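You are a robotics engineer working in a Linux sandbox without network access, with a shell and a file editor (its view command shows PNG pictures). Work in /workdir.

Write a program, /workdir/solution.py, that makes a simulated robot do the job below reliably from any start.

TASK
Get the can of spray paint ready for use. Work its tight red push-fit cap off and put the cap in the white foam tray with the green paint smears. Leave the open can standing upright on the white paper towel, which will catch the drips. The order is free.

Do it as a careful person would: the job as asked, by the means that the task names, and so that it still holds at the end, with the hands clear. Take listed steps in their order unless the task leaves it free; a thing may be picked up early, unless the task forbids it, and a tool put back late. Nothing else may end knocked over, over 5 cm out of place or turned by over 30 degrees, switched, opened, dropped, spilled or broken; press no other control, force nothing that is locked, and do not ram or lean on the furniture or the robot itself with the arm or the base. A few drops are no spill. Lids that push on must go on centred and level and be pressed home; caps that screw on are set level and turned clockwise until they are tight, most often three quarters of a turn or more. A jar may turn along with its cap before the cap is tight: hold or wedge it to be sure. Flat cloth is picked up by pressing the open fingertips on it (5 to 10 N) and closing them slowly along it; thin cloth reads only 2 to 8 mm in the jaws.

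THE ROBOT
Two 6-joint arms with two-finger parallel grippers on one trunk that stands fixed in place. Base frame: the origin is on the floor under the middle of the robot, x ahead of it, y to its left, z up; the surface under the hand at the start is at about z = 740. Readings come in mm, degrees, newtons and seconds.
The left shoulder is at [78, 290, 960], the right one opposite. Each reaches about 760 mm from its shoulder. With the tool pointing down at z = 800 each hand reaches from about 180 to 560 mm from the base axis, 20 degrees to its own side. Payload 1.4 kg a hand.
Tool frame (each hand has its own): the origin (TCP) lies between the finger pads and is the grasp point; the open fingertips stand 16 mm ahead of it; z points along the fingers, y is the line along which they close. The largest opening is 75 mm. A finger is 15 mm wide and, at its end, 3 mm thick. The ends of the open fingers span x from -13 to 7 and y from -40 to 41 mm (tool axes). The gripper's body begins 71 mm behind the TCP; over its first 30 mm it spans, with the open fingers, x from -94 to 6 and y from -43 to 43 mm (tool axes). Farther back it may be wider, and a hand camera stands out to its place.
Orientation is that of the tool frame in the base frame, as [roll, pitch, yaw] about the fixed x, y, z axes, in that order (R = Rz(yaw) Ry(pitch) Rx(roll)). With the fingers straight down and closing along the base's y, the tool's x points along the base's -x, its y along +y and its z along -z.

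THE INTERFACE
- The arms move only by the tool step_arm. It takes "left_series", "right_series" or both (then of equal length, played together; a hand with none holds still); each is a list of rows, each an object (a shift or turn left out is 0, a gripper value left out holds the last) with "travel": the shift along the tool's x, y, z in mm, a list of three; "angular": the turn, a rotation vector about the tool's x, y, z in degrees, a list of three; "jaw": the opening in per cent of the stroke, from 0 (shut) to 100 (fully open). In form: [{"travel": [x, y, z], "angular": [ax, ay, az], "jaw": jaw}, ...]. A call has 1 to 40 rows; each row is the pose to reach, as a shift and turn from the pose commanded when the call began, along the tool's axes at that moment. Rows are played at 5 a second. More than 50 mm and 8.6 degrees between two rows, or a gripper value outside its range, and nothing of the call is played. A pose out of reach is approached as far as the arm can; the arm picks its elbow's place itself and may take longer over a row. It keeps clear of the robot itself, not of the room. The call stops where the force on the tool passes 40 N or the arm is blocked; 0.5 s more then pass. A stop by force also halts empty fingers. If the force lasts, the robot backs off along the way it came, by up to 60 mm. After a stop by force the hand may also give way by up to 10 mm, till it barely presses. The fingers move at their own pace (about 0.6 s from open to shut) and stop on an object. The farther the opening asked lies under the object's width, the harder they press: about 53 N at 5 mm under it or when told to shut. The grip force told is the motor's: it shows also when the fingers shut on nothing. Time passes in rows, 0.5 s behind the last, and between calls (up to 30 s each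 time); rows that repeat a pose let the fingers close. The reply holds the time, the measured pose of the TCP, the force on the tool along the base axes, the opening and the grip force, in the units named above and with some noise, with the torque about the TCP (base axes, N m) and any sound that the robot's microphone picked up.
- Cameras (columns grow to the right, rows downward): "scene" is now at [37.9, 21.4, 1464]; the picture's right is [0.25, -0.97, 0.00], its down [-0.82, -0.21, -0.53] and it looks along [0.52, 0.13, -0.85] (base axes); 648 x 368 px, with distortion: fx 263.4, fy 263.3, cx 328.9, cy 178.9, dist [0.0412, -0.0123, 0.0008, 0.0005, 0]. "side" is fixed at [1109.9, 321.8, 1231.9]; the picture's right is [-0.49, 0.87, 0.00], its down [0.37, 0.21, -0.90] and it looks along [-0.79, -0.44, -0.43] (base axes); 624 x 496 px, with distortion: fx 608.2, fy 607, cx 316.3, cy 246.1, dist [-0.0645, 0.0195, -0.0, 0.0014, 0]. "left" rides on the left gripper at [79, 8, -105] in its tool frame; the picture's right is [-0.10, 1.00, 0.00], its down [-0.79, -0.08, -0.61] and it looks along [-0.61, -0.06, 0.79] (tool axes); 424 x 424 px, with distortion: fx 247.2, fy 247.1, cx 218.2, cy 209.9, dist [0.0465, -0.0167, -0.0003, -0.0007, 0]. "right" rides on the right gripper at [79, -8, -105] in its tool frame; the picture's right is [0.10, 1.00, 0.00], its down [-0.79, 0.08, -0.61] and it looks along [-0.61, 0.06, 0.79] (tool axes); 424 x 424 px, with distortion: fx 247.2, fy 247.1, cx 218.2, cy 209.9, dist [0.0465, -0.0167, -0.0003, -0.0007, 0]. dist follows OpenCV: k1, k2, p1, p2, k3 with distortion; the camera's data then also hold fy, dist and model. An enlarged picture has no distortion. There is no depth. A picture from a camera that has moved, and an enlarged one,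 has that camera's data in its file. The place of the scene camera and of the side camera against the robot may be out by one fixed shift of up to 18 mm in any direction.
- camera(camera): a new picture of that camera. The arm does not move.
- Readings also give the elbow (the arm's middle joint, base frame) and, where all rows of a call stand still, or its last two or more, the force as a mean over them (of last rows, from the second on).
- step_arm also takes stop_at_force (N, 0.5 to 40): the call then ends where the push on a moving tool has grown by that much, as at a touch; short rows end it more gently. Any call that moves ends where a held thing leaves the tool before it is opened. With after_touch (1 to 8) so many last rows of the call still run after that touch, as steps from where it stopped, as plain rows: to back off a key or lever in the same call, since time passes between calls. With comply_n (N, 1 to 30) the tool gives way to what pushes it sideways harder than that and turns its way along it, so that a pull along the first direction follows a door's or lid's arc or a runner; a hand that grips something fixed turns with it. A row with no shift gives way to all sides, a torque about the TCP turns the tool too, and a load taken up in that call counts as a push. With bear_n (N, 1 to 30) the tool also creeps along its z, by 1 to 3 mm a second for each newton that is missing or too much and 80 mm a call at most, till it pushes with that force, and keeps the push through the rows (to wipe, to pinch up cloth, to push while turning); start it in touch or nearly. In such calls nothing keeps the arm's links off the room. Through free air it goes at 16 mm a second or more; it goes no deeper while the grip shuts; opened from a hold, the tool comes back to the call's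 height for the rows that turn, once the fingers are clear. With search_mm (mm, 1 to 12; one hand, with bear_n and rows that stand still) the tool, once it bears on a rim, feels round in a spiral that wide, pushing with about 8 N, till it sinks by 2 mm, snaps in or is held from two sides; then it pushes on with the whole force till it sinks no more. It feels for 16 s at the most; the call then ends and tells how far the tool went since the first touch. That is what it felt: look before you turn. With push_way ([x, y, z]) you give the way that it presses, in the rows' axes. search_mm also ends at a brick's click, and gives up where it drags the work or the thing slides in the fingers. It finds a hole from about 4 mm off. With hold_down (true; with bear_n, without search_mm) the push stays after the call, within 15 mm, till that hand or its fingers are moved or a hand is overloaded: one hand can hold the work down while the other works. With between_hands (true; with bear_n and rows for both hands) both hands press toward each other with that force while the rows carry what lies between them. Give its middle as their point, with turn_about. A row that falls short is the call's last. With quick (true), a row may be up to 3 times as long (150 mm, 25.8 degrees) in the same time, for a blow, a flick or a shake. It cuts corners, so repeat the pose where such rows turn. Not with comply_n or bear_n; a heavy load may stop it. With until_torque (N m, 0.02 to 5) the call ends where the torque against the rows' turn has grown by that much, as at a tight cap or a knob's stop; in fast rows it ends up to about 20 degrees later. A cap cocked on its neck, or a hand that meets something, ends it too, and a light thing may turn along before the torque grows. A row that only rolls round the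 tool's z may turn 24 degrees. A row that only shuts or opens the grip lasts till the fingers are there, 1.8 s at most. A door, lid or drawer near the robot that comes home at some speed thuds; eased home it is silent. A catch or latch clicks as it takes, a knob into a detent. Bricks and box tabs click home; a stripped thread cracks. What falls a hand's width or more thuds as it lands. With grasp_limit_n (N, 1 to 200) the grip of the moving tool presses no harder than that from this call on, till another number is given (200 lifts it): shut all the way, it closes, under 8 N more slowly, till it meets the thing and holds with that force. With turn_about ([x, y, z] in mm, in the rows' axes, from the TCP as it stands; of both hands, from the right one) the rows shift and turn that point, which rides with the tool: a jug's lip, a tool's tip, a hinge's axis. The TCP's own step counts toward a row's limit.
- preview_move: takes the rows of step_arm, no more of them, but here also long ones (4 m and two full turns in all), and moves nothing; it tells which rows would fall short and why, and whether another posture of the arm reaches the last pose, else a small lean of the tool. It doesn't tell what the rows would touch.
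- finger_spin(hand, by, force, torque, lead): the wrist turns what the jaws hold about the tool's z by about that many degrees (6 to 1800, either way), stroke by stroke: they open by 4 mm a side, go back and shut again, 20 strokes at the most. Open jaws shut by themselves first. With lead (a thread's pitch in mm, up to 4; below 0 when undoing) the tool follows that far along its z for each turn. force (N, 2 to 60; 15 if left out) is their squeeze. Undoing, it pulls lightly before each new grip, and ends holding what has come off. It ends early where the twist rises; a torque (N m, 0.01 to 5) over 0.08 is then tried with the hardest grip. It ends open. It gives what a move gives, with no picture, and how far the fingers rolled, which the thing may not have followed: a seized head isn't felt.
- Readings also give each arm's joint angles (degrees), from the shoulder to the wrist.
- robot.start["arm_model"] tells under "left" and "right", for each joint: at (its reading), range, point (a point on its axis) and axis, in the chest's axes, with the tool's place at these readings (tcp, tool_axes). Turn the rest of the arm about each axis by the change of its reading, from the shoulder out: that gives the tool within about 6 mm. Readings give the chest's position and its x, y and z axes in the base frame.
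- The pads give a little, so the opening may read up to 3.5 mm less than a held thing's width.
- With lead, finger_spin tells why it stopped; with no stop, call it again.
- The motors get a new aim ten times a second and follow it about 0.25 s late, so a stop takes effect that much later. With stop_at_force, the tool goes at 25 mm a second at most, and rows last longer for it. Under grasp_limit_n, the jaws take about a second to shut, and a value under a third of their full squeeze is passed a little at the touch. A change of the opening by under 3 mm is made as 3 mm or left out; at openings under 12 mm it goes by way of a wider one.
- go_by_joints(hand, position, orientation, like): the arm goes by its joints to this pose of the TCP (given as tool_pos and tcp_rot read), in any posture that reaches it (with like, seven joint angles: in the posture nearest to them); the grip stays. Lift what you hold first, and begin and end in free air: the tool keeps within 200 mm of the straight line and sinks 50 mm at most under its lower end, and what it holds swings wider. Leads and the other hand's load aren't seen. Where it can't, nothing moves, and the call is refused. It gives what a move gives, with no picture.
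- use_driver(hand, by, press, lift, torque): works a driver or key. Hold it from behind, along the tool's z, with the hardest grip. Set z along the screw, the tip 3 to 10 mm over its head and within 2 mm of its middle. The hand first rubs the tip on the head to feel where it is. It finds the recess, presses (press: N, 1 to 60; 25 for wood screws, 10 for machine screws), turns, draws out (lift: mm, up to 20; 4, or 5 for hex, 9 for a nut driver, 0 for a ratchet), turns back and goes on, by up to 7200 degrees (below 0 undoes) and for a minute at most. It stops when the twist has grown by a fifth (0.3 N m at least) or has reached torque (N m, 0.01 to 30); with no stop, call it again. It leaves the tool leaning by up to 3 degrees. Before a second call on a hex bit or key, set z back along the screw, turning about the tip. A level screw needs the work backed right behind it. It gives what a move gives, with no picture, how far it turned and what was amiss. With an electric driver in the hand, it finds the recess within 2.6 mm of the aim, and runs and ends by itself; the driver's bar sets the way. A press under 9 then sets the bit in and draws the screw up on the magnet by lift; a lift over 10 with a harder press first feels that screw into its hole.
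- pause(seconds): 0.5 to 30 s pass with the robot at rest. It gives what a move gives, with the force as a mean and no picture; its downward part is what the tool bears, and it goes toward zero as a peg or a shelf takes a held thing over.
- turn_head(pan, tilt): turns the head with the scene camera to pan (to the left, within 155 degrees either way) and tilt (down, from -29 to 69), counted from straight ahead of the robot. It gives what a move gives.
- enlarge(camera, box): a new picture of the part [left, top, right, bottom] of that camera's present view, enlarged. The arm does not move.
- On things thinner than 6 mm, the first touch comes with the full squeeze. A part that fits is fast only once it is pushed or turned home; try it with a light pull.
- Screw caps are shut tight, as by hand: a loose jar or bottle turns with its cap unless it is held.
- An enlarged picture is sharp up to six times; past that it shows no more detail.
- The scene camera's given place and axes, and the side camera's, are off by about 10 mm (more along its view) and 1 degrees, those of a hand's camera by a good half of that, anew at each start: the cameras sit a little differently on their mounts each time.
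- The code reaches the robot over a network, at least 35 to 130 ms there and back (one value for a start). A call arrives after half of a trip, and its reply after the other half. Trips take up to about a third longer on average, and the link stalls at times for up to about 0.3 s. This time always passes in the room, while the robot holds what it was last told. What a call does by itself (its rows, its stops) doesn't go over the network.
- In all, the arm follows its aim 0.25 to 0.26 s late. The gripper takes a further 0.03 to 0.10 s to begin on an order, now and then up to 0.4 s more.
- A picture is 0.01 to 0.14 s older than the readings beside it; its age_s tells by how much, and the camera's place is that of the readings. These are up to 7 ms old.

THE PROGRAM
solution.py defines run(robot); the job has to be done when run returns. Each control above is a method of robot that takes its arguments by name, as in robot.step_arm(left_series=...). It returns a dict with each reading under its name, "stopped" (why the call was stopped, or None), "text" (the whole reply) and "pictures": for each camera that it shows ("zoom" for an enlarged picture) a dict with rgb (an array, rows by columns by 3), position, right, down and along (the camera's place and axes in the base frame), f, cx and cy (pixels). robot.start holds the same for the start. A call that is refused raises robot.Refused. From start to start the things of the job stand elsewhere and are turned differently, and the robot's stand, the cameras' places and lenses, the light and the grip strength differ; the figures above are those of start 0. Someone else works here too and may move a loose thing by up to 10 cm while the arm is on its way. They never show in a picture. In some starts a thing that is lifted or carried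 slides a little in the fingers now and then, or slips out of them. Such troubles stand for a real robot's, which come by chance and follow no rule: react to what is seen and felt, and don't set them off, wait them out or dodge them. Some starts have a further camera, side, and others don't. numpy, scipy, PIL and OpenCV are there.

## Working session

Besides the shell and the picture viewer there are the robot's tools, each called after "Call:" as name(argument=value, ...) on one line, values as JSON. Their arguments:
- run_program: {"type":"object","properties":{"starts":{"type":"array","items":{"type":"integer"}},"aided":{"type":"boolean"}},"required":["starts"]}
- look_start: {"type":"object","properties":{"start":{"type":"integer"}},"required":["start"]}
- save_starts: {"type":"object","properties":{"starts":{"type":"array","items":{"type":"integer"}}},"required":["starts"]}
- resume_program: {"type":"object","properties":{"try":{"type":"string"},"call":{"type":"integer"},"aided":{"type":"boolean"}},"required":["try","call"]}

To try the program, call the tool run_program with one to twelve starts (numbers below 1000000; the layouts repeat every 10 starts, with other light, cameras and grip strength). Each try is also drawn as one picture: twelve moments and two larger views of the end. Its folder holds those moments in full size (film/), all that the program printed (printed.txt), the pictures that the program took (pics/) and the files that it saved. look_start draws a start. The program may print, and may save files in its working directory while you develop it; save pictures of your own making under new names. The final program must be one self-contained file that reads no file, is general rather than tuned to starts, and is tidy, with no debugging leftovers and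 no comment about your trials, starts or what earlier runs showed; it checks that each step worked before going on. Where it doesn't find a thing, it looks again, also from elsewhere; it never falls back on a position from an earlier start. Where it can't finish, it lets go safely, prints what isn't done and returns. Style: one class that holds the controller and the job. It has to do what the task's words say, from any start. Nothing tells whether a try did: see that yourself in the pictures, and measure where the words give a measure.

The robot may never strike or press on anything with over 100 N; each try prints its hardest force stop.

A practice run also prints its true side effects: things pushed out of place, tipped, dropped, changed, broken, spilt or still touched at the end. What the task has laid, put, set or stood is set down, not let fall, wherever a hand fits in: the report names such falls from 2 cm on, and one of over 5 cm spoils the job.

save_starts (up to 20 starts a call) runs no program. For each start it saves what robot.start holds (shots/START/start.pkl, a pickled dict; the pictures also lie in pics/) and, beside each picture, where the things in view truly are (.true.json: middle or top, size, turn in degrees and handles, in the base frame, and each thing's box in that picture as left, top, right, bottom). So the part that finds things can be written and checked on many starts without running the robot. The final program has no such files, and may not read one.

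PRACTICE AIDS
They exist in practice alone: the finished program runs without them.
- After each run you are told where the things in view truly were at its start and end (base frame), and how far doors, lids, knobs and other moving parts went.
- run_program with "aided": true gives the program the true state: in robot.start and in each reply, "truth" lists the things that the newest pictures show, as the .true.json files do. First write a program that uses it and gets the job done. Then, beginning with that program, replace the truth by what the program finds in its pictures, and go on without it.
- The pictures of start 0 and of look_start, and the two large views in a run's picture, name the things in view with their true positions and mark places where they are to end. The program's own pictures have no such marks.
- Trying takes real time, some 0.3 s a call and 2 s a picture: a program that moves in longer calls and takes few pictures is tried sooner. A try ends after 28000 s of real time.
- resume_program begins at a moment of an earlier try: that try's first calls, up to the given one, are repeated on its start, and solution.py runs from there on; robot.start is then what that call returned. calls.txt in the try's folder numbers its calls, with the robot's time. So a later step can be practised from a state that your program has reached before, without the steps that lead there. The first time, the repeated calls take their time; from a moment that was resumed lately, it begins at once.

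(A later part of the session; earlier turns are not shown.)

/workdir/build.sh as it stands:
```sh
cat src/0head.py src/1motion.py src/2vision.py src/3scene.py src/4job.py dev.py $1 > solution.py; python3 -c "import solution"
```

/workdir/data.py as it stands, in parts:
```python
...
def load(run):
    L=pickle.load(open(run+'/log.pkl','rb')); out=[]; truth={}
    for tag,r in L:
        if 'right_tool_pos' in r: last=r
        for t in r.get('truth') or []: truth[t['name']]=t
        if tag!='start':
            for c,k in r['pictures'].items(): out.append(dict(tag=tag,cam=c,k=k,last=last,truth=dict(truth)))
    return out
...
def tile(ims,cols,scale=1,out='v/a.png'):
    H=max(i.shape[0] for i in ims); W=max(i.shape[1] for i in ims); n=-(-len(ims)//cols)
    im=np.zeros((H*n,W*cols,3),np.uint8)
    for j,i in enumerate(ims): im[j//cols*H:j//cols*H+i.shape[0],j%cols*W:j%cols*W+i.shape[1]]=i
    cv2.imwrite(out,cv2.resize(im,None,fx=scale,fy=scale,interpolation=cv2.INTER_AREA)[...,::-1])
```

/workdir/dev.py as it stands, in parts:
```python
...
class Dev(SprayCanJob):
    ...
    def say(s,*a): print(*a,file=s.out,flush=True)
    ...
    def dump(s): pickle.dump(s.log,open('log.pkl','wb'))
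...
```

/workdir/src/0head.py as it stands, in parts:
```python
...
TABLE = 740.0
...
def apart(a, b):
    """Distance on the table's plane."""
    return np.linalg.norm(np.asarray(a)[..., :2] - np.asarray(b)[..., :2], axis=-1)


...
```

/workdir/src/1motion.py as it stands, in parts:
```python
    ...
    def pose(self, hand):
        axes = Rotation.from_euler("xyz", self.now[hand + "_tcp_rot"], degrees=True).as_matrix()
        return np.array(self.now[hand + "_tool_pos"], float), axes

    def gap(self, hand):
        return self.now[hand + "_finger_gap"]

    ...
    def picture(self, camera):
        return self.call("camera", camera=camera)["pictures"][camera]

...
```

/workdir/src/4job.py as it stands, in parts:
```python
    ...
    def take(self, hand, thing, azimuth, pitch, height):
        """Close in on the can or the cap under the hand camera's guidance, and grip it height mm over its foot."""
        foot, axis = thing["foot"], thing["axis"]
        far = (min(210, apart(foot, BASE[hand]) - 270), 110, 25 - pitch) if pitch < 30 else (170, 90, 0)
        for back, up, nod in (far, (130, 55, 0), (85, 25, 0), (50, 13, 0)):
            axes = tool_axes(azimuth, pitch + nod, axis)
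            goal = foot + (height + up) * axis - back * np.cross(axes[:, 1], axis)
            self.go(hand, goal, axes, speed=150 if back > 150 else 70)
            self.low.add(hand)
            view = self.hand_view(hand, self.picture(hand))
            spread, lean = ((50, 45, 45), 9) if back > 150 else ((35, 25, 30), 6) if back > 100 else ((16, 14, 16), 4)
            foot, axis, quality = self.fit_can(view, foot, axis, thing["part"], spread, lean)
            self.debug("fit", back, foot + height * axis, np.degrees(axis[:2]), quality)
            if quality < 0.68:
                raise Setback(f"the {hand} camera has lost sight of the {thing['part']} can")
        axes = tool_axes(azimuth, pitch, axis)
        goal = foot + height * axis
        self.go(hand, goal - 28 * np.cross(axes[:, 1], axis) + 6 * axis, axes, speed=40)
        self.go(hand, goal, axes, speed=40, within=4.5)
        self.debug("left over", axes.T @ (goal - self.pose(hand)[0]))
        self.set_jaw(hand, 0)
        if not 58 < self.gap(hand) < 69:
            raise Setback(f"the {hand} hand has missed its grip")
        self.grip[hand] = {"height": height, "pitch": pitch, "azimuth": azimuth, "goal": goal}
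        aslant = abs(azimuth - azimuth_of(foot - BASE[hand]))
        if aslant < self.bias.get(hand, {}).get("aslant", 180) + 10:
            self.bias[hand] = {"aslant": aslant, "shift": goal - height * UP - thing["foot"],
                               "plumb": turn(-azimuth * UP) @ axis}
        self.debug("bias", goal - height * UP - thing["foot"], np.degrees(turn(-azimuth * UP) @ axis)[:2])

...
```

```bash
cd /workdir && ls runs/023_start26 && cut -c1-230 runs/023_start26/dev.txt | head -70
```

```text
calls.txt
dev.txt
film
film.png
log.pkl
pics
printed.txt
solution.py
1 park t 2.4 | L [ 276.7  428.7 1030. ] [ 180.    9. -160.] F[-2. -2. -2.] g75.1/0 
2 calibrate camera left [('y can', [434, 119, 830], 0), (' tray', [307, -102, 751], 0), ('towel', [659, -88, 742], None), ('lid', [434, 119, 913], 0)]
   # mount [-0.3, 1.2, 1.1, -0.4, 0.6, 0.6] 0.93
3 park t 4.1 | R [ 395.2 -298.6  999.1] [-180.   -0. -180.] F[-8.  1. -4.] g75.1/0 
4 park t 6.1 | R [ 283.2 -431.  1030.5] [-180.   10.  160.] F[ 3. -0.  2.] g75.1/0 
5 calibrate camera right [('y can', [434, 119, 830], 0), (' tray', [307, -102, 751], 0), ('towel', [659, -88, 742], None), ('lid', [434, 119, 913], 0)]
   # mount [8.4, -6.6, 9.6, -0.5, -0.3, 0.2] 0.89
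6 survey turn_head None [('y can', [434, 119, 830], 0), (' tray', [307, -102, 751], 0), ('towel', [659, -88, 742], None), ('lid', [434, 119, 913], 0)]
7 survey/scene_view camera scene [('y can', [434, 119, 830], 0), (' tray', [307, -102, 751], 0), ('towel', [659, -88, 742], None), ('lid', [434, 119, 913], 0)]
8 survey/find_red enlarge scene [('y can', [434, 119, 830], 0), (' tray', [307, -102, 751], 0), ('towel', [659, -88, 742], None), ('lid', [434, 119, 913], 0)]
   # [{'part': 'capped', 'foot': [460.9, 141.5, 740.0], 'axis': [-0.0, -0.0, 1.0], 'quality': 0.85}, {'part': 'open', 'foot': [460.6, 141.3, 740.0], 'axis': [0.0, -0.0, 1.0], 'quality': 0.67}, {'part': 'cap', 'foot': [531.6, 172.8
   # tray 0.57 [306.6, -125.0, 740.0]
   # towel 0.68 [706.0, -68.0, 740.0]
   # spot [499.0, 48.0, 740.0]
9 move_can/take t 15.9 | R [317.9 -14.6 962.3] [-180.   66. -132.] F[ 0. -0.  2.] g75.1/0 
10 move_can/take camera right [('y can', [434, 119, 830], 0), (' tray', [307, -102, 751], 0), ('towel', [659, -88, 742], None), ('lid', [434, 119, 913], 0)]
   # fit 210 [439.2, 130.6, 852.7] [0.1, -5.2] 0.99
11 move_can/take t 19.1 | R [348.7  29.4 896.4] [ 164.   79. -148.] F[-2. -2.  5.] g75.1/0 
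12 move_can/take camera right [('y can', [434, 119, 830], 0), (' tray', [307, -102, 751], 0), ('towel', [659, -88, 742], None), ('lid', [434, 119, 913], 0)]
   # fit 130 [441.7, 130.5, 855.0] [0.4, -6.6] 0.94
13 move_can/take t 21.6 | R [382.3  65.9 872.7] [ 153.   80. -159.] F[-4. -3.  3.] g75.1/0 
14 move_can/take camera right [('y can', [434, 119, 830], 0), (' tray', [307, -102, 751], 0), ('towel', [659, -88, 742], None), ('lid', [434, 119, 913], 0)]
   # fit 85 [439.4, 126.4, 854.7] [1.4, -5.2] 0.95
15 move_can/take t 23.8 | R [408.2  89.1 869.3] [ 154.   79. -158.] F[-4. -3.  2.] g75.1/0 
16 move_can/take camera right [('y can', [434, 119, 830], 0), (' tray', [307, -102, 751], 0), ('towel', [659, -88, 742], None), ('lid', [434, 119, 913], 0)]
   # fit 50 [437.7, 125.6, 855.2] [1.6, -4.9] 0.9
17 move_can/take t 26.0 | R [420.5 104.4 860.5] [ 158.   78. -154.] F[-3. -4.  2.] g75.1/0 
18 move_can/take t 27.6 | R [438.1 125.6 855.6] [ 159.   77. -153.] F[-2. -4.  2.] g75.1/0 
   # left over [0.5, 0.2, -0.2]
19 move_can/take/set_jaw/set_jaw t 29.0 | R [438.2 125.7 855.9] [ 159.   77. -153.] F[-2. -2.  2.] g64.4/54 
20 move_can/take/set_jaw enlarge side [('y can', [435, 118, 830], 0), (' tray', [307, -102, 751], 0), ('towel', [659, -88, 742], None), ('lid', [436, 117, 913], 0)]
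   # bias [-23.2, -15.9, 7.2] [-2.5, -4.5]
21 move_can/carry t 34.0 | R [487.1  43.3 934.3] [125.  85. 164.] F[0. 2. 2.] g62.3/54  heard:pop
22 move_can/set_down t 35.6 | R [475.7  31.5 916. ] [ 159.   77. -162.] F[ 0.  1. -4.] g62.3/54 
23 move_can/set_down t 36.8 | R [476.5  32.  917.1] [ 158.   78. -163.] F[1. 1. 2.] g62.3/54 
24 move_can/set_down t 37.9 | R [476.1  32.  905.6] [ 158.   78. -163.] F[-0. -0.  2.] g62.3/54 
25 move_can/set_down t 39.1 | R [475.   31.1 896.1] [ 158.   78. -163.] F[-2.  1.  2.] g62.3/54 
26 move_can/set_down t 40.3 | R [474.8  32.5 883.6] [ 159.   78. -163.] F[-0. -1.  3.] g62.3/54 
27 move_can/set_down t 41.5 | R [475.5  31.9 873.5] [ 159.   78. -162.] F[-0.  0.  2.] g62.3/54 
28 move_can/set_down t 42.7 | R [475.7  32.  864.9] [ 158.   78. -163.] F[0. 2. 3.] g62.3/54 
29 move_can/set_down t 43.9 | R [475.2  31.3 852.9] [ 159.   78. -163.] F[-2. -2.  2.] g62.3/54 
30 move_can/set_down t 45.1 | R [474.5  31.  841.2] [ 159.   77. -162.] F[-1. -2.  2.] g62.3/54 
31 move_can/set_down t 46.2 | R [479.2  33.6 840.4] [ 156.   80. -165.] F[-3. -2.  3.] g62.3/54 
32 move_can/set_down t 47.4 | R [479.7  34.2 840.3] [ 156.   80. -166.] F[-1.  0.  4.] g62.3/54 
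33 move_can/set_down t 48.6 | R [480.   34.2 839.9] [ 155.   80. -166.] F[-2. -1.  4.] g62.3/54 
   # down 28.7 True
34 move_can/set_down/set_jaw enlarge side [('y can', [484, 25, 773], 90), (' tray', [309, -101, 756], 5), ('towel', [659, -88, 742], None), ('lid', [465, 20, 833], 2)]
35 move_can/set_down/set_jaw/set_jaw t 50.1 | R [475.4  31.7 826.4] [ 159.   76. -162.] F[-1. -0.  4.] g75.1/0 
36 move_can/set_down/set_jaw enlarge side [('y can', [467, 16, 773], 90), (' tray', [313, -102, 764], 15), ('towel', [659, -88, 742], None), ('lid', [364, 40, 773], 90)]
37 park t 52.6 | R [406.3 -23.6 862.6] [ 162.   74. -160.] F[ 4.  2. -6.] g75.1/0  heard:thud, thud
38 park t 54.4 | R [406.  -25.7 994.5] [ 160.   75. -161.] F[-1.  1. -3.] g75.1/0 
39 park t 58.6 | R [ 278.7 -429.5 1028.9] [179.  11. 160.] F[-3.  4. -5.] g75.1/0 
40 survey turn_head None [('y can', [461, 13, 773], 90), (' tray', [311, -102, 751], 0), ('towel', [659, -88, 742], None)]
41 survey/scene_view camera scene [('y can', [461, 13, 773], 90), (' tray', [311, -102, 751], 0), ('towel', [659, -88, 742], None)]
42 survey/find_red enlarge scene [('y can', [461, 13, 773], 90), (' tray', [311, -102, 751], 0), ('towel', [659, -88, 742], None)]
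   # [{'part': 'capped', 'foot': [443.2, -6.5, 740.0], 'axis': [0.0, -0.0, 1.0], 'quality': 0.26}, {'part': 'open', 'foot': [491.6, -1.9, 740.0], 'axis': [-0.0, 0.0, 1.0], 'quality': 0.27}, {'part': 'cap', 'foot': [543.4, -22.7, 7
43 survey/find_red enlarge scene [('y can', [461, 13, 773], 90), (' tray', [311, -102, 751], 0), ('towel', [659, -88, 742], None)]
   # [{'part': 'capped', 'foot': [379.1, 74.7, 740.0], 'axis': [0.0, 0.0, 1.0], 'quality': 0.25}, {'part': 'open', 'foot': [423.4, 79.3, 740.0], 'axis': [-0.0, 0.0, 1.0], 'quality': 0.32}, {'part': 'cap', 'foot': [461.8, 88.3, 740
   # tray 0.56 [310.0, -124.8, 740.0]
   # towel 0.68 [706.0, -67.9, 740.0]
44 survey turn_head None [('y can', [461, 13, 773], 90), (' tray', [311, -102, 751], 0), ('towel', [659, -88, 742], None)]
45 survey/scene_view camera scene [('y can', [461, 13, 773], 90), (' tray', [311, -102, 751], 0), ('towel', [659, -88, 742], None)]
46 survey/find_red enlarge scene [('y can', [461, 13, 773], 90), (' tray', [311, -102, 751], 0), ('towel', [659, -88, 742], None)]
   # [{'part': 'capped', 'foot': [445.5, -17.7, 740.0], 'axis': [-0.0, 0.0, 1.0], 'quality': 0.24}, {'part': 'open', 'foot': [484.4, -19.7, 740.0], 'axis': [-0.0, 0.0, 1.0], 'quality': 0.28}, {'part': 'cap', 'foot': [542.6, -23.7,
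47 survey/find_red enlarge scene [('y can', [461, 13, 773], 90), (' tray', [311, -102, 751], 0), ('towel', [659, -88, 742], None)]
   # [{'part': 'capped', 'foot': [377.6, 68.6, 740.0], 'axis': [-0.0, 0.0, 1.0], 'quality': 0.23}, {'part': 'open', 'foot': [424.7, 64.4, 740.0], 'axis': [-0.0, 0.0, 1.0], 'quality': 0.27}, {'part': 'cap', 'foot': [470.1, 89.8, 74
48 survey/find_red enlarge scene [('y can', [461, 13, 773], 90), (' tray', [311, -102, 751], 0), ('towel', [659, -88, 742], None)]
   # [{'part': 'capped', 'foot': [444.5, -16.5, 740.0], 'axis': [-0.0, -0.0, 1.0], 'quality': 0.21}, {'part': 'open', 'foot': [491.0, -3.6, 740.0], 'axis': [0.0, -0.0, 1.0], 'quality': 0.3}, {'part': 'cap', 'foot': [542.4, -24.0, 
   # tray 0.57 [307.4, -128.9, 740.0]
   # towel 0.71 [702.9, -71.2, 740.0]
```

```bash
cd /workdir && cat runs/023_start26/printed.txt; ls runs/023_start26/film runs/023_start26/pics; cat data.py; python3 - <<'E'
import pickle
L=pickle.load(open('/workdir/runs/023_start26/log.pkl','rb'))
for i in (19,21,22):
    print(i,L[i][0],L[i][1]['text'][:1500]);print()
E
```

```text
not done
runs/023_start26/film:
00_0s.png
01_16s.png
02_28s.png
03_45s.png
04_59s.png
05_67s.png
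06_76s.png
07_95s.png
08_104s.png
09_113s.png
10_123s.png
11_137s.png

runs/023_start26/pics:
000_left.json
000_left.png
000_right.json
000_right.png
000_scene.json
000_scene.png
000_side.json
000_side.png
002_left.json
002_left.png
006_right.json
006_right.png
008_scene.json
008_scene.png
009_zoom.json
009_zoom.png
012_right.json
012_right.png
014_right.json
014_right.png
017_right.json
017_right.png
019_right.json
019_right.png
024_zoom.json
024_zoom.png
041_zoom.json
041_zoom.png
044_zoom.json
044_zoom.png
050_scene.json
050_scene.png
051_zoom.json
051_zoom.png
052_zoom.json
052_zoom.png
055_scene.json
055_scene.png
056_zoom.json
056_zoom.png
057_zoom.json
057_zoom.png
058_zoom.json
058_zoom.png
061_scene.json
061_scene.png
062_zoom.json
062_zoom.png
063_zoom.json
063_zoom.png
064_zoom.json
064_zoom.png
067_scene.json
067_scene.png
068_zoom.json
068_zoom.png
069_zoom.json
069_zoom.png
070_zoom.json
070_zoom.png
073_scene.json
073_scene.png
074_zoom.json
074_zoom.png
075_zoom.json
075_zoom.png
076_zoom.json
076_zoom.png
079_scene.json
079_scene.png
080_zoom.json
080_zoom.png
081_zoom.json
081_zoom.png
082_zoom.json
082_zoom.png
085_scene.json
085_scene.png
086_zoom.json
086_zoom.png
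087_zoom.json
087_zoom.png
088_zoom.json
088_zoom.png
091_scene.json
091_scene.png
092_zoom.json
092_zoom.png
093_zoom.json
093_zoom.png
094_zoom.json
094_zoom.png
097_scene.json
097_scene.png
098_zoom.json
098_zoom.png
099_zoom.json
099_zoom.png
100_zoom.json
100_zoom.png
import pickle,glob,numpy as np,cv2
from scipy.spatial.transform import Rotation as Rot
def load(run):
    L=pickle.load(open(run+'/log.pkl','rb')); out=[]; truth={}
    for tag,r in L:
        if 'right_tool_pos' in r: last=r
        for t in r.get('truth') or []: truth[t['name']]=t
        if tag!='start':
            for c,k in r['pictures'].items(): out.append(dict(tag=tag,cam=c,k=k,last=last,truth=dict(truth)))
    return out
def pose(r,h): return np.array(r[h+'_tool_pos']),Rot.from_euler('xyz',r[h+'_tcp_rot'],degrees=True).as_matrix()
def tile(ims,cols,scale=1,out='v/a.png'):
    H=max(i.shape[0] for i in ims); W=max(i.shape[1] for i in ims); n=-(-len(ims)//cols)
    im=np.zeros((H*n,W*cols,3),np.uint8)
    for j,i in enumerate(ims): im[j//cols*H:j//cols*H+i.shape[0],j%cols*W:j%cols*W+i.shape[1]]=i
    cv2.imwrite(out,cv2.resize(im,None,fx=scale,fy=scale,interpolation=cv2.INTER_AREA)[...,::-1])
19 move_can/take/set_jaw/set_jaw t: 29.0
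left_tool_pos: [277.0, 429.5, 1030.6]
left_tcp_rot: [179.6, 9.6, -160.0]
left_contact_force: [-1.7, -1.6, -0.3]
left_mean force: [-1.18, -1.61, -1.37]
left_torque: [-0.01, 0.06, 0.03]
left_finger_gap: 75.1
left_gripper_force: 0.0
left_joint angles: [-29.9, -2.4, 0.0, 94.4, 78.5, 88.8, -9.7]
left_elbow: [68.0, 303.9, 1224.0]
right_tool_pos: [438.2, 125.7, 855.9]
right_tcp_rot: [158.6, 77.3, -153.3]
right_contact_force: [-2.2, -2.2, 1.7]
right_mean force: [-2.26, -2.71, 2.33]
right_torque: [-0.06, 0.02, 0.01]
right_finger_gap: 64.4
right_gripper_force: 54.2
right_joint angles: [47.8, 42.5, 0.0, 116.2, -57.0, 89.2, 4.5]
right_elbow: [192.9, -153.1, 1154.9]
right joints allow a turn about the tool's z of: [110.0, -120.0]
chest position: [-0.0, -0.1, 960.0]
chest axes: [[1.0, 0.0, 0.0], [0.0, 1.0, 0.0], [0.0, 0.0, 1.0]]
head pan, tilt: [0.1, 54.9]

21 move_can/carry t: 34.0
left_tool_pos: [277.1, 429.6, 1030.6]
left_tcp_rot: [179.6, 9.6, -160.0]
left_contact_force: [-0.9, -1.1, -0.5]
left_torque: [-0.01, 0.02, 0.01]
left_finger_gap: 75.1
left_gripper_force: 0.0
left_joint angles: [-29.9, -2.4, 0.0, 94.4, 78.5, 88.8, -9.7]
left_elbow: [68.0, 303.9, 1224.0]
right_tool_pos: [487.1, 43.3, 934.3]
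right_tcp_rot: [125.0, 85.0, 164.2]
right_contact_force: [0.1, 1.5, 2.2]
right_torque: [-0.03, 0.07, -0.05]
right_finger_gap: 62.3
right_gripper_force: 54.3
right_joint angles: [38.1, 30.3, 0.0, 125.0, -62.4, 88.7, 4.1]
right_elbow: [181.1, -205.9, 1188.0]
right joints allow a turn about the tool's z of: [110.0, -120.0]
chest position: [-0.0, -0.1, 960.0]
chest axes: [[1.0, 0.0, 0.0], [0.0, 1.0, 0.0], [0.0, 0.0, 1.0]]
head pan, tilt: [0.1, 54.9]
heard: pop

22 move_can/set_down t: 35.6
left_tool_pos: [277.1, 429.6, 1030.7]
left_tcp_rot: [179.6, 9.6, -160.0]
left_contact_force: [-0.4, -1.8, -0.6]
left_torque: [0.01, 0.04, 0.04]
left_finger_gap: 75.1
left_gripper_force: 0.0
left_joint angles: [-29.9, -2.4, 0.0, 94.4, 78.5, 88.8, -9.7]
left_elbow: [68.0, 303.9, 1224.0]
right_tool_pos: [475.7, 31.5, 916.0]
right_tcp_rot: [158.6, 77.4, -162.4]
right_contact_force: [0.1, 1.1, -3.9]
right_torque: [0.02, -0.11, -0.09]
right_finger_gap: 62.3
right_gripper_force: 54.3
right_joint angles: [37.7, 26.5, 0.0, 125.6, -50.4, 88.3, 4.3]
right_elbow: [169.2, -216.1, 1196.1]
right joints allow a turn about the tool's z of: [110.0, -120.0]
chest position: [-0.0, -0.1, 960.0]
chest axes: [[1.0, 0.0, 0.0], [0.0, 1.0, 0.0], [0.0, 0.0, 1.0]]
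head pan, tilt: [0.1, 54.9]
```

View /workdir/runs/023_start26/film.png

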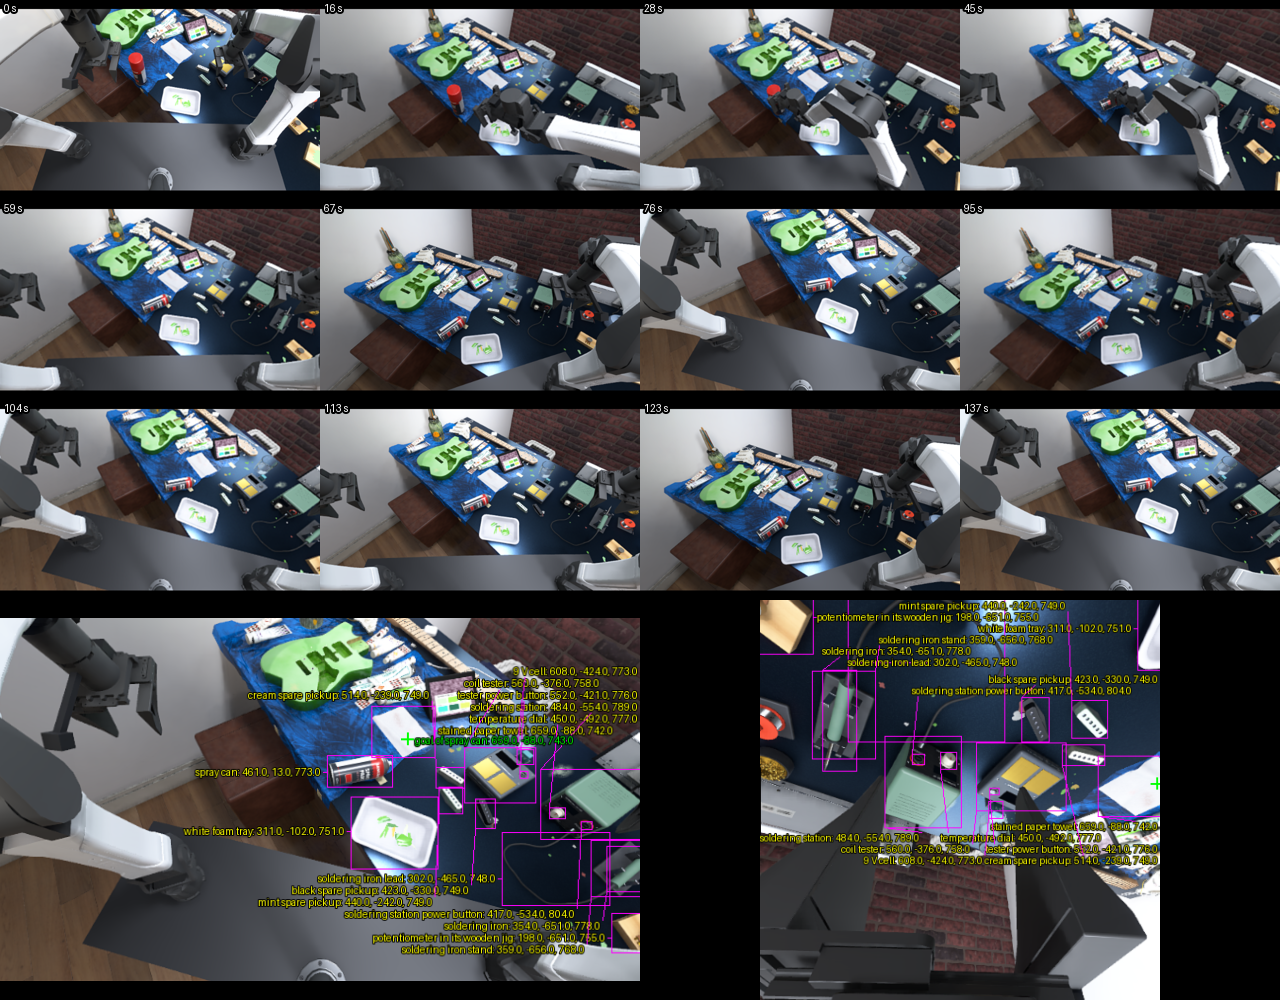

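```bash
cd /workdir && grep -n "put_can" runs/023_start29/dev.txt | cut -c1-230; grep -A12 "put_cap/set_down/set_jaw/set_jaw" runs/023_start29/dev.txt | cut -c1-260 | tail -8; echo; grep -B3 SETBACK runs/023_start23/dev.txt | cut -c1-330 | head -8
```

```text
92:63 put_can/carry t 109.3 | R [505.1  33.5 877.8] [-170.   78. -134.] F[-2. -2.  1.] g65.2/57 
93:64 put_can/look_again/scene_view camera scene [('y can', [494, 36, 832], 4), (' tray', [367, -161, 751], 0), ('towel', [729, -88, 742], None), ('lid', [560, 136, 808], 4)]
95:65 put_can/carry t 115.1 | R [739.9 -82.7 879.2] [-174.   77. -158.] F[-8. -3.  1.] g65.0/55 
96:66 put_can/set_down t 116.4 | R [743.  -83.7 878.6] [-175.   77. -158.] F[-15.  -4.   2.] g65.0/55 
97:67 put_can/set_down t 117.5 | R [743.5 -85.4 878.6] [-175.   77. -158.] F[-9. -1.  2.] g65.0/55 
98:68 put_can/set_down t 118.7 | R [744.4 -87.2 878.3] [-175.   76. -158.] F[-9. -1.  1.] g65.0/55 
99:69 put_can/set_down t 119.9 | R [744.1 -87.5 878.2] [-175.   76. -158.] F[-1.  1.  2.] g65.0/55 
101:70 put_can/set_down/set_jaw enlarge side [('y can', [733, -83, 831], 3), (' tray', [367, -161, 751], 0), ('towel', [780, -104, 749], None), ('lid', [560, 136, 807], 4)]
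102:71 put_can/set_down/set_jaw/set_jaw t 121.3 | R [743.6 -88.8 875.8] [-174.   76. -157.] F[-2.  1.  2.] g75.0/1 
103:72 put_can/set_down/set_jaw enlarge side [('y can', [730, -82, 830], 1), (' tray', [367, -161, 751], 0), ('towel', [780, -104, 749], None), ('lid', [560, 136, 807], 4)]
89 survey turn_head None [('y can', [717, -88, 830], 0), (' tray', [367, -161, 751], 0), ('towel', [779, -103, 748], None), ('lid', [378, -158, 770], 0)]
90 survey/scene_view camera scene [('y can', [717, -88, 830], 0), (' tray', [367, -161, 751], 0), ('towel', [779, -103, 748], None), ('lid', [378, -158, 770], 0)]
91 survey/find_red enlarge scene [('y can', [717, -88, 830], 0), (' tray', [367, -161, 751], 0), ('towel', [779, -103, 748], None), ('lid', [378, -158, 770], 0)]
   # [{'part': 'capped', 'foot': [319.0, -139.5, 740.0], 'axis': [-0.0, -0.0, 1.0], 'quality': 0.3}, {'part': 'open', 'foot': [355.8, -147.5, 740.0], 'axis': [-0.0, 0.0, 1.0], 'quality': 0.51}, {'part': 'cap', 'foot': [393.7, -168.7, 740.0], 'axis': [0.0, -0.0
92 survey/find_red enlarge scene [('y can', [717, -88, 830], 0), (' tray', [367, -161, 751], 0), ('towel', [779, -103, 748], None), ('lid', [378, -158, 770], 0)]
   # [{'part': 'capped', 'foot': [728.4, -95.2, 740.0], 'axis': [-0.0, -0.0, 1.0], 'quality': 0.42}, {'part': 'open', 'foot': [739.8, -96.8, 740.0], 'axis': [-0.0, -0.0, 1.0], 'quality': 0.9}, {'part': 'cap', 'foot': [832.9, -114.2, 740.0], 'axis': [-0.0, -0.0
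   # tray 0.68 [381.2, -169.0, 740.0]
   # towel 0.35 [863.2, 7.6, 740.0]

49 uncap/take/set_jaw enlarge side [('y can', [501, 131, 830], 0), (' tray', [330, -3, 751], 0), ('towel', [659, -17, 742], None), ('lid', [501, 131, 913], 0)]
   # bias [-25.4, 16.7, 18.8] [-3.8, 7.1]
50 uncap/take t 80.5 | L [ 468.2  322.4 1014.8] [-174.   36.  116.] F[-5. -1. -3.] g75.0/0  left hand out of reach, approached as far as the arm can:row 18 (row 18: joint 4 at its end (1 is at the shoulder); short by 12.0 mm and 5.0 degrees)
   # SETBACK the left hand can't reach its place
--
71 uncap/take/set_jaw enlarge side [('y can', [502, 131, 830], 0), (' tray', [330, -3, 751], 0), ('towel', [659, -17, 742], None), ('lid', [502, 131, 913], 0)]
   # bias [-25.0, 16.5, 18.2] [-3.9, 7.0]
72 uncap/take t 124.8 | L [ 469.2  322.6 1011.4] [-174.   36.  115.] F[-5. -2. -3.] g75.0/0  left hand out of reach, approached as far as the arm can:row 18 (row 18: joint 4 at its end (1 is at the shoulder); short by 11.0 mm and 5.0 degrees)
```

```bash
cd /workdir && python3 - <<'E'
from data import *
D=load('runs/023_start29')
ims=[d['k']['rgb'] for d in D if d['tag'].startswith('put_can/set_down')]
print([ (d['tag'],d['cam']) for d in D][-22:])
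z=[d for d in D if d['tag'].startswith('put_cap') and d['cam']=='scene']
ims+= [cv2.resize(z[0]['k']['rgb'][40:200,260:480],None,fx=2.8,fy=2.8)]
tile(ims,3,0.75)
E
```

```text
[('put_can/look_again/scene_view', 'scene'), ('put_can/set_down/set_jaw', 'zoom'), ('put_can/set_down/set_jaw', 'zoom'), ('put_cap/look_again/scene_view', 'scene'), ('put_cap/set_down/set_jaw', 'zoom'), ('put_cap/set_down/set_jaw', 'zoom'), ('survey/scene_view', 'scene'), ('survey/find_red', 'zoom'), ('survey/find_red', 'zoom'), ('survey/scene_view', 'scene'), ('survey/find_red', 'zoom'), ('survey/find_red', 'zoom'), ('move_can/take', 'right'), ('move_can/take', 'right'), ('move_can/take', 'right'), ('move_can/take', 'right'), ('move_can/take/set_jaw', 'zoom'), ('move_can/set_down/set_jaw', 'zoom'), ('move_can/set_down/set_jaw', 'zoom'), ('survey/scene_view', 'scene'), ('survey/find_red', 'zoom'), ('survey/find_red', 'zoom')]
```

View /workdir/v/a.png

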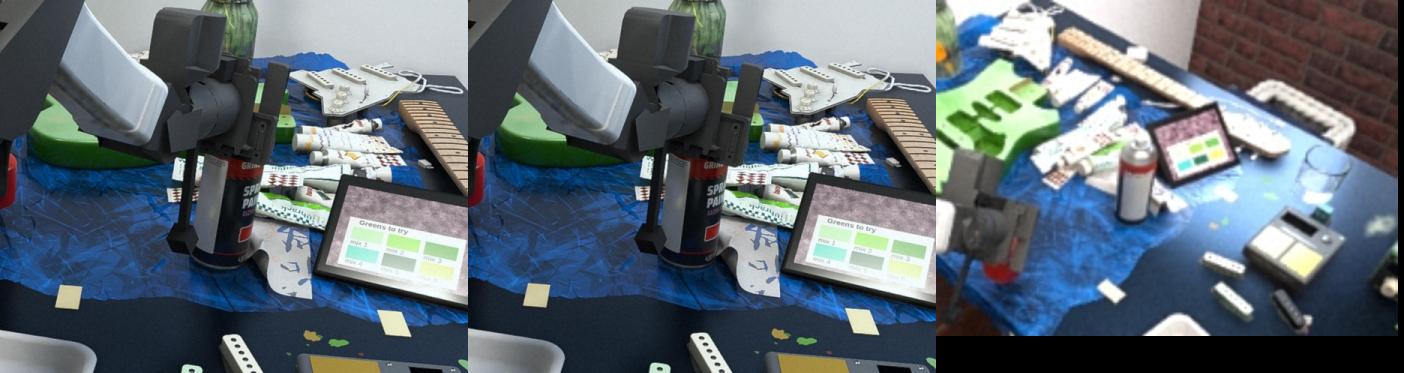

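```bash
cd /workdir && sed -n 26,94p runs/023_start29/dev.txt | grep -v "camera\|enlarge scene" | cut -c1-210
```

```text
16 move_can/take t 24.6 | R [651.8  64.9 843. ] [-172.   78. -142.] F[-7. -4.  2.] g75.0/0 
17 move_can/take t 26.1 | R [676.2  79.1 837.7] [-172.   78. -142.] F[-8. -4.  2.] g75.0/0 
   # left over [0.8, -0.5, 0.1]
18 move_can/take/set_jaw/set_jaw t 27.5 | R [676.5  79.6 837.8] [-173.   78. -142.] F[-6. -3.  2.] g65.2/58 
19 move_can/take/set_jaw enlarge side [('y can', [665, 79, 830], 0), (' tray', [367, -161, 751], 0), ('towel', [729, -88, 742], None), ('lid', [665, 79, 913], 0)]
   # bias [-8.8, 4.1, -11.1] [1.3, 1.5]
20 move_can/carry t 33.2 | R [505.8  29.9 876.3] [-171.   79. -135.] F[ 0.  0. -0.] g64.7/55 
21 move_can/set_down t 34.3 | R [503.5  29.8 868.8] [-171.   78. -136.] F[-1. -1.  2.] g64.7/54 
22 move_can/set_down t 35.5 | R [500.6  31.4 856. ] [-173.   78. -138.] F[ 1. -1. -4.] g64.7/54 
23 move_can/set_down t 36.7 | R [500.1  30.8 844.9] [-173.   78. -137.] F[-1. -1. -2.] g64.4/54 
24 move_can/set_down t 37.9 | R [502.8  31.3 841.2] [-172.   79. -137.] F[-4. -4.  2.] g64.4/53 
25 move_can/set_down t 39.0 | R [504.6  32.9 841.5] [-172.   80. -136.] F[-3. -4.  2.] g64.4/53 
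26 move_can/set_down t 40.2 | R [504.7  33.5 841. ] [-171.   80. -135.] F[-5. -4.  3.] g64.4/52 
   # down 26.1 True
27 move_can/set_down/set_jaw enlarge side [('y can', [491, 31, 830], 2), (' tray', [367, -161, 751], 0), ('towel', [729, -88, 742], None), ('lid', [489, 28, 914], 2)]
28 move_can/set_down/set_jaw/set_jaw t 42.5 | R [504.3  33.5 841. ] [-171.   80. -135.] F[ 0.  1. -0.] g75.0/0 
29 move_can/set_down/set_jaw enlarge side [('y can', [493, 33, 830], 0), (' tray', [367, -161, 751], 0), ('towel', [729, -88, 742], None), ('lid', [493, 33, 913], 0)]
30 park t 45.0 | R [437.8 -14.9 892.5] [-169.   82. -133.] F[ 4.  4. -4.] g75.0/0 
31 park t 46.5 | R [434.9 -17.1 997.1] [-170.   80. -134.] F[-0. -1. -4.] g75.0/0 
32 park t 50.9 | R [ 280.1 -425.4 1033.8] [179.  10. 160.] F[-2.  2. -3.] g75.0/0 
33 survey turn_head None [('y can', [493, 33, 830], 0), (' tray', [367, -161, 751], 0), ('towel', [729, -88, 742], None)]
   # [{'part': 'capped', 'foot': [510.6, 26.4, 740.0], 'axis': [-0.0, -0.0, 1.0], 'quality': 0.88}, {'part': 'open', 'foot': [508.1, 26.2, 740.0], 'axis': [0.0, -0.0, 1.0], 'quality': 0.78}, {'part': 'cap', 'fo
   # tray 0.7 [381.9, -169.5, 740.0]
   # towel 0.73 [748.7, -93.1, 740.0]
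   # spot [511.0, 27.0, 740.0]
36 uncap/take t 61.5 | R [ 508.3 -190.1  947.9] [179.  64. -91.] F[-11.   4.  -1.] g75.0/0 
   # fit 210 [488.7, 45.5, 834.3] [1.6, -2.0] 0.98
38 uncap/take t 64.9 | R [493.7 -84.7 881.3] [174.  78. -96.] F[ 5. -2. -2.] g75.0/0 
   # fit 130 [499.6, 41.8, 832.5] [0.8, -0.3] 0.94
40 uncap/take t 67.4 | R [496.  -43.5 864.4] [177.  77. -92.] F[-2. -2.  1.] g75.0/0 
   # fit 85 [500.7, 41.2, 832.3] [0.8, -0.0] 0.94
42 uncap/take t 69.7 | R [500.7  -9.1 843.5] [176.  76. -94.] F[-4. -3.  2.] g75.0/0 
   # fit 50 [501.2, 40.7, 832.5] [0.5, 0.7] 0.94
44 uncap/take t 72.0 | R [501.7  12.9 838.8] [178.  75. -92.] F[-4. -2.  2.] g75.0/0 
45 uncap/take t 73.5 | R [501.5  40.5 833. ] [178.  75. -92.] F[-4. -2.  2.] g75.0/0 
   # left over [0.4, 0.3, 0.3]
46 uncap/take/set_jaw/set_jaw t 74.9 | R [502.   41.  833.5] [177.  75. -93.] F[-2. -3.  2.] g65.0/56 
47 uncap/take/set_jaw enlarge side [('y can', [494, 34, 830], 0), (' tray', [367, -161, 751], 0), ('towel', [729, -88, 742], None), ('lid', [494, 34, 913], 0)]
   # bias [-9.4, 14.3, -7.5] [0.7, -0.5]
48 uncap/take t 80.3 | L [ 517.7  205.1 1013.1] [175.  41.  91.] F[-4. -0. -2.] g75.0/0  left hand out of reach, approached as far as the arm can:row 23 (row 23: joint 4 at its end (1 is at the shoulder); short
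   # fit 170 [500.0, 32.3, 921.4] [-1.4, 5.4] 0.93
50 uncap/take t 83.0 | L [479.6 167.9 956.4] [-175.   47.   94.] F[7. 0. 2.] g75.0/0 
   # fit 130 [497.6, 31.1, 922.8] [-2.8, 1.6] 0.97
52 uncap/take t 85.6 | L [496.5 115.  947.6] [176.  44.  87.] F[ 9. -0.  2.] g75.0/0 
   # fit 85 [497.2, 28.8, 926.4] [-2.4, 2.9] 0.95
54 uncap/take t 87.8 | L [493.9  79.6 943.9] [176.  45.  87.] F[-4.  2. -0.] g75.0/0 
   # fit 50 [496.0, 27.5, 926.2] [-2.4, 2.9] 0.95
56 uncap/take t 90.2 | L [495.2  56.8 930.2] [177.  45.  88.] F[-5.  1.  0.] g75.0/0 
57 uncap/take t 91.8 | L [497.1  27.6 927.3] [176.  45.  88.] F[-4.  2.  0.] g75.0/0 
   # left over [0.7, -1.2, 0.8]
58 uncap/take/set_jaw/set_jaw t 93.2 | L [493.4  27.5 926.6] [178.  45.  88.] F[-5.  3.  0.] g65.0/57 
59 uncap/take/set_jaw enlarge side [('y can', [495, 34, 830], 0), (' tray', [367, -161, 751], 0), ('towel', [729, -88, 742], None), ('lid', [495, 34, 913], 0)]
   # bias [-14.7, 1.1, 8.2] [-2.9, -2.4]
60 uncap t 96.0 | L [498.2  26.  935.3] [176.  45.  87.] F[-11.   3.  -2.] g65.0/57 | R [503.8  41.3 833.2] [177.  75. -93.] F[-3. -2.  3.] g65.0/57  heard:pop
61 uncap t 97.7 | L [498.1  26.3 982.3] [176.  45.  87.] F[-7.  3. -3.] g65.0/57 
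62 uncap/carry t 103.7 | L [557.9 130.3 824.5] [178.  46. 160.] F[-3. -0.  4.] g65.0/57 
63 put_can/carry t 109.3 | R [505.1  33.5 877.8] [-170.   78. -134.] F[-2. -2.  1.] g65.2/57 
   # again towel 0.51 [4.1, 1.8, 0.0]
```

```bash
cd /workdir && cat > e10.py <<'E'

PEEK=False
class Exp(Dev):
    def rel(s,hand):
        s.picture(hand)
        n='lid' if s.load[hand]=='cap' else 'spray can'
        t=s.truth[n]; p=s.pose(hand)[0]
        s.say('   REL',hand,s.load[hand],'t',s.log[-1][1].get('t'),'hand',p,'thing',np.array(t['centre']),'tilt',t.get('tilt'),'dz %.1f'%(p[2]-t['centre'][2]),'gap',s.gap(hand))
    def carry(s,hand,place,clear):
        grip=s.grip[hand]
        s.rel(hand)
        here=s.pose(hand)[0]-s.bias[hand]['shift']; here[2]=TABLE
        if not grip.get('aloft') and s.load[hand]!='cap':
            super().carry(hand,here,clear); s.rel(hand)
        n=int(apart(here,place)//70)+1
        if apart(here,place)<25: return
        for k in range(1,n+1):
            super().carry(hand,here+(place-here)*k/n,clear); s.rel(hand)
    def set_down(s,hand):
        super().set_down(hand)
    def set_jaw(s,hand,jaw,**o):
        if jaw and s.load[hand]: s.rel(hand)
        return super().set_jaw(hand,jaw,**o)
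def run(robot):
    J=Exp(robot)
    try: J.run()
    except Exception: J.say(traceback.format_exc()); raise
    finally: J.dump()
E
python3 - <<'E'
import re
p='/workdir/src/4job.py'; s=open(p).read()
s=s.replace("if pitch < 30 else (170, 90, 0)","if pitch < 30 else (160, 70, -6)")
open(p,'w').write(s)
E
sh build.sh e10.py
```

```text
(no output)
```

Call:
run_program(starts=[26,29,23], aided=true)

```text
start 26: the program ran to its end; ended at 136 s after 82 calls; force stops 1, the hardest at 40 N; side effects: none; picture: runs/024_start26/film.png
truly, at the start (base frame, mm): spray can middle [434.0, 119.0, 830.0], turned -129.0 degrees; white foam tray middle [307.0, -102.0, 751.0], turned -100.0 degrees; stained paper towel middle [659.0, -88.0, 742.0], its own corners [[685.0, 14.0, 741.0], [554.0, -101.0, 741.0], [633.0, -191.0, 741.0], [764.0, -75.0, 741.0]], 100% lying open; black spare pickup middle [423.0, -330.0, 749.0], turned -159.0 degrees; mint spare pickup middle [440.0, -242.0, 749.0], turned -141.0 degrees; cream spare pickup middle [514.0, -239.0, 749.0], turned -118.0 degrees; coil tester middle [560.0, -376.0, 758.0], turned -135.0 degrees; lid middle [434.0, 119.0, 913.0], turned -129.0 degrees; tester power button middle [552.0, -421.0, 776.0], slid to -0.0 (shut 0.0, open 2.0); temperature dial middle [450.0, -492.0, 777.0], turned to 135.0 degrees (shut 0.0, open 270.0); soldering iron lead middle [302.0, -465.0, 748.0]; soldering station power button middle [417.0, -534.0, 804.0], slid to -0.0 (shut 0.0, open 2.0); 9 V cell middle [608.0, -424.0, 773.0], turned -135.0 degrees; soldering station middle [484.0, -554.0, 789.0], turned -135.0 degrees; rinsing glass middle [693.0, -438.0, 786.0], turned -135.0 degrees; soldering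 iron middle [354.0, -651.0, 778.0], turned -135.0 degrees
truly, at the end (base frame, mm): spray can middle [436.0, 12.0, 830.0], turned -119.0 degrees; white foam tray middle [307.0, -102.0, 751.0], turned -100.0 degrees; stained paper towel middle [665.0, -93.0, 741.0], its own corners [[685.0, 11.0, 741.0], [560.0, -111.0, 744.0], [645.0, -198.0, 741.0], [770.0, -75.0, 741.0]], 100% lying open; soldering station power button middle [417.0, -534.0, 804.0], slid to -0.0 (shut 0.0, open 2.0); soldering iron lead middle [302.0, -465.0, 748.0]; temperature dial middle [450.0, -492.0, 777.0], turned to 135.0 degrees (shut 0.0, open 270.0); soldering iron middle [354.0, -651.0, 778.0], turned -135.0 degrees; black spare pickup middle [423.0, -330.0, 749.0], turned -159.0 degrees; soldering station middle [484.0, -554.0, 789.0], turned -135.0 degrees; potentiometer in its wooden jig middle [198.0, -651.0, 755.0], turned -149.0 degrees; soldering iron stand middle [359.0, -656.0, 768.0], turned -135.0 degrees; tester power button middle [552.0, -421.0, 776.0], slid to -0.0 (shut 0.0, open 2.0); mint spare pickup middle [440.0, -242.0, 749.0], turned -141.0 degrees; coil tester middle [560.0, -376.0, 758.0], turned -135.0 degrees; cream spare pickup middle [514.0, -239.0, 749.0], turned -118.0 degrees; 9 V cell middle [608.0, -424.0, 773.0], turned -135.0 degrees
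truly, parts that move: tester power button slides from 0 (shut) to 2 (open) mm: -0 at the start, -0 to -0 on the way, -0 at the end; temperature dial turns from 0 (shut) to 270 (open) degrees: 135 at the start, 135 to 135 on the way, 135 at the end; soldering station power button slides from 0 (shut) to 2 (open) mm: -0 at the start, -0 to -0 on the way, -0 at the end
not done

start 29: the program ran to its end; ended at 173 s after 117 calls; force stops 1, the hardest at 40 N; side effects: none; picture: runs/024_start29/film.png
truly, at the start (base frame, mm): spray can middle [664.0, 80.0, 830.0], turned 83.0 degrees; white foam tray middle [367.0, -161.0, 751.0], turned 38.0 degrees; stained paper towel middle [729.0, -88.0, 742.0], its own corners [[756.0, 14.0, 741.0], [625.0, -101.0, 741.0], [704.0, -191.0, 741.0], [835.0, -75.0, 741.0]], 100% lying open; mint spare pickup middle [511.0, -242.0, 749.0], turned -141.0 degrees; black spare pickup middle [494.0, -330.0, 749.0], turned -159.0 degrees
truly, at the end (base frame, mm): spray can middle [738.0, -89.0, 830.0], turned 10.0 degrees; white foam tray middle [369.0, -164.0, 751.0], turned 38.0 degrees; stained paper towel middle [729.0, -88.0, 741.0], its own corners [[755.0, 15.0, 741.0], [624.0, -101.0, 744.0], [704.0, -191.0, 741.0], [835.0, -75.0, 741.0]], 100% lying open; soldering iron lead middle [373.0, -465.0, 748.0]; soldering station power button middle [487.0, -534.0, 804.0], slid to -0.0 (shut 0.0, open 2.0); soldering iron middle [425.0, -651.0, 778.0], turned -135.0 degrees; temperature dial middle [520.0, -492.0, 777.0], turned to 135.0 degrees (shut 0.0, open 270.0); potentiometer in its wooden jig middle [269.0, -651.0, 755.0], turned -149.0 degrees; black spare pickup middle [494.0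, -330.0, 749.0], turned -159.0 degrees; lid middle [380.0, -158.0, 770.0], turned 114.0 degrees; soldering station middle [554.0, -554.0, 789.0], turned -135.0 degrees; soldering iron stand middle [430.0, -656.0, 768.0], turned -135.0 degrees; bottle cap middle [251.0, -767.0, 803.0], turned -110.0 degrees; mint spare pickup middle [511.0, -242.0, 749.0], turned -141.0 degrees; tester power button middle [623.0, -421.0, 776.0], slid to -0.0 (shut 0.0, open 2.0); green paint dropper bottle middle [251.0, -767.0, 774.0], turned -110.0 degrees
truly, parts that move: soldering station power button slides from 0 (shut) to 2 (open) mm: -0 at the start, -0 to -0 on the way, -0 at the end; temperature dial turns from 0 (shut) to 270 (open) degrees: 135 at the start, 135 to 135 on the way, 135 at the end; tester power button slides from 0 (shut) to 2 (open) mm: -0 at the start, -0 to -0 on the way, -0 at the end

start 23: the program ran to its end; ended at 182 s after 110 calls; force stops 1, the hardest at 40 N; side effects: spray can/cap on the floor; picture: runs/024_start23/film.png
truly, at the start (base frame, mm): spray can middle [501.0, 233.0, 830.0], turned 48.0 degrees; white foam tray middle [330.0, -3.0, 751.0], turned -122.0 degrees; stained paper towel middle [659.0, -17.0, 742.0], its own corners [[685.0, 85.0, 741.0], [554.0, -31.0, 741.0], [633.0, -120.0, 741.0], [764.0, -5.0, 741.0]], 100% lying open; black spare pickup middle [423.0, -259.0, 749.0], turned -159.0 degrees; temperature dial middle [450.0, -421.0, 777.0], turned to 135.0 degrees (shut 0.0, open 270.0); soldering station power button middle [417.0, -463.0, 804.0], slid to -0.0 (shut 0.0, open 2.0); mint spare pickup middle [440.0, -171.0, 749.0], turned -141.0 degrees; soldering iron lead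 middle [302.0, -395.0, 748.0]; tester power button middle [552.0, -350.0, 776.0], slid to -0.0 (shut 0.0, open 2.0); coil tester middle [560.0, -305.0, 758.0], turned -135.0 degrees; cream spare pickup middle [514.0, -168.0, 749.0], turned -118.0 degrees; soldering station middle [484.0, -484.0, 789.0], turned -135.0 degrees; 9 V cell middle [608.0, -354.0, 773.0], turned -135.0 degrees; lid middle [501.0, 233.0, 913.0], turned 48.0 degrees; soldering iron middle [354.0, -581.0, 778.0], turned -135.0 degrees; soldering iron stand middle [359.0, -585.0, 768.0], turned -135.0 degrees
truly, at the end (base frame, mm): spray can middle [512.0, 130.0, 830.0], turned -7.0 degrees; white foam tray middle [330.0, -3.0, 751.0], turned -122.0 degrees; stained paper towel middle [659.0, -17.0, 742.0], its own corners [[685.0, 85.0, 741.0], [554.0, -31.0, 741.0], [633.0, -120.0, 741.0], [764.0, -5.0, 741.0]], 100% lying open; soldering station power button middle [417.0, -463.0, 804.0], slid to -0.0 (shut 0.0, open 2.0); soldering iron lead middle [302.0, -395.0, 748.0]; soldering iron middle [354.0, -581.0, 778.0], turned -135.0 degrees; temperature dial middle [450.0, -421.0, 777.0], turned to 135.0 degrees (shut 0.0, open 270.0); soldering station middle [484.0, -484.0, 789.0], turned -135.0 degrees; potentiometer in its wooden jig middle [198.0, -580.0, 755.0], turned -149.0 degrees; soldering iron stand middle [359.0, -585.0, 768.0], turned -135.0 degrees; black spare pickup middle [423.0, -259.0, 749.0], turned -159.0 degrees; tester power button middle [552.0, -350.0, 776.0], slid to -0.0 (shut 0.0, open 2.0); reel of solder middle [314.0, -686.0, 760.0], turned -124.0 degrees; green paint dropper bottle middle [180.0, -697.0, 774.0], turned -110.0 degrees; solder reel stand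 middle [329.0, -697.0, 761.0], turned -124.0 degrees; coil tester middle [560.0, -305.0, 758.0], turned -135.0 degrees
truly, parts that move: temperature dial turns from 0 (shut) to 270 (open) degrees: 135 at the start, 135 to 135 on the way, 135 at the end; soldering station power button slides from 0 (shut) to 2 (open) mm: -0 at the start, -0 to -0 on the way, -0 at the end; tester power button slides from 0 (shut) to 2 (open) mm: -0 at the start, -0 to -0 on the way, -0 at the end
not done
```

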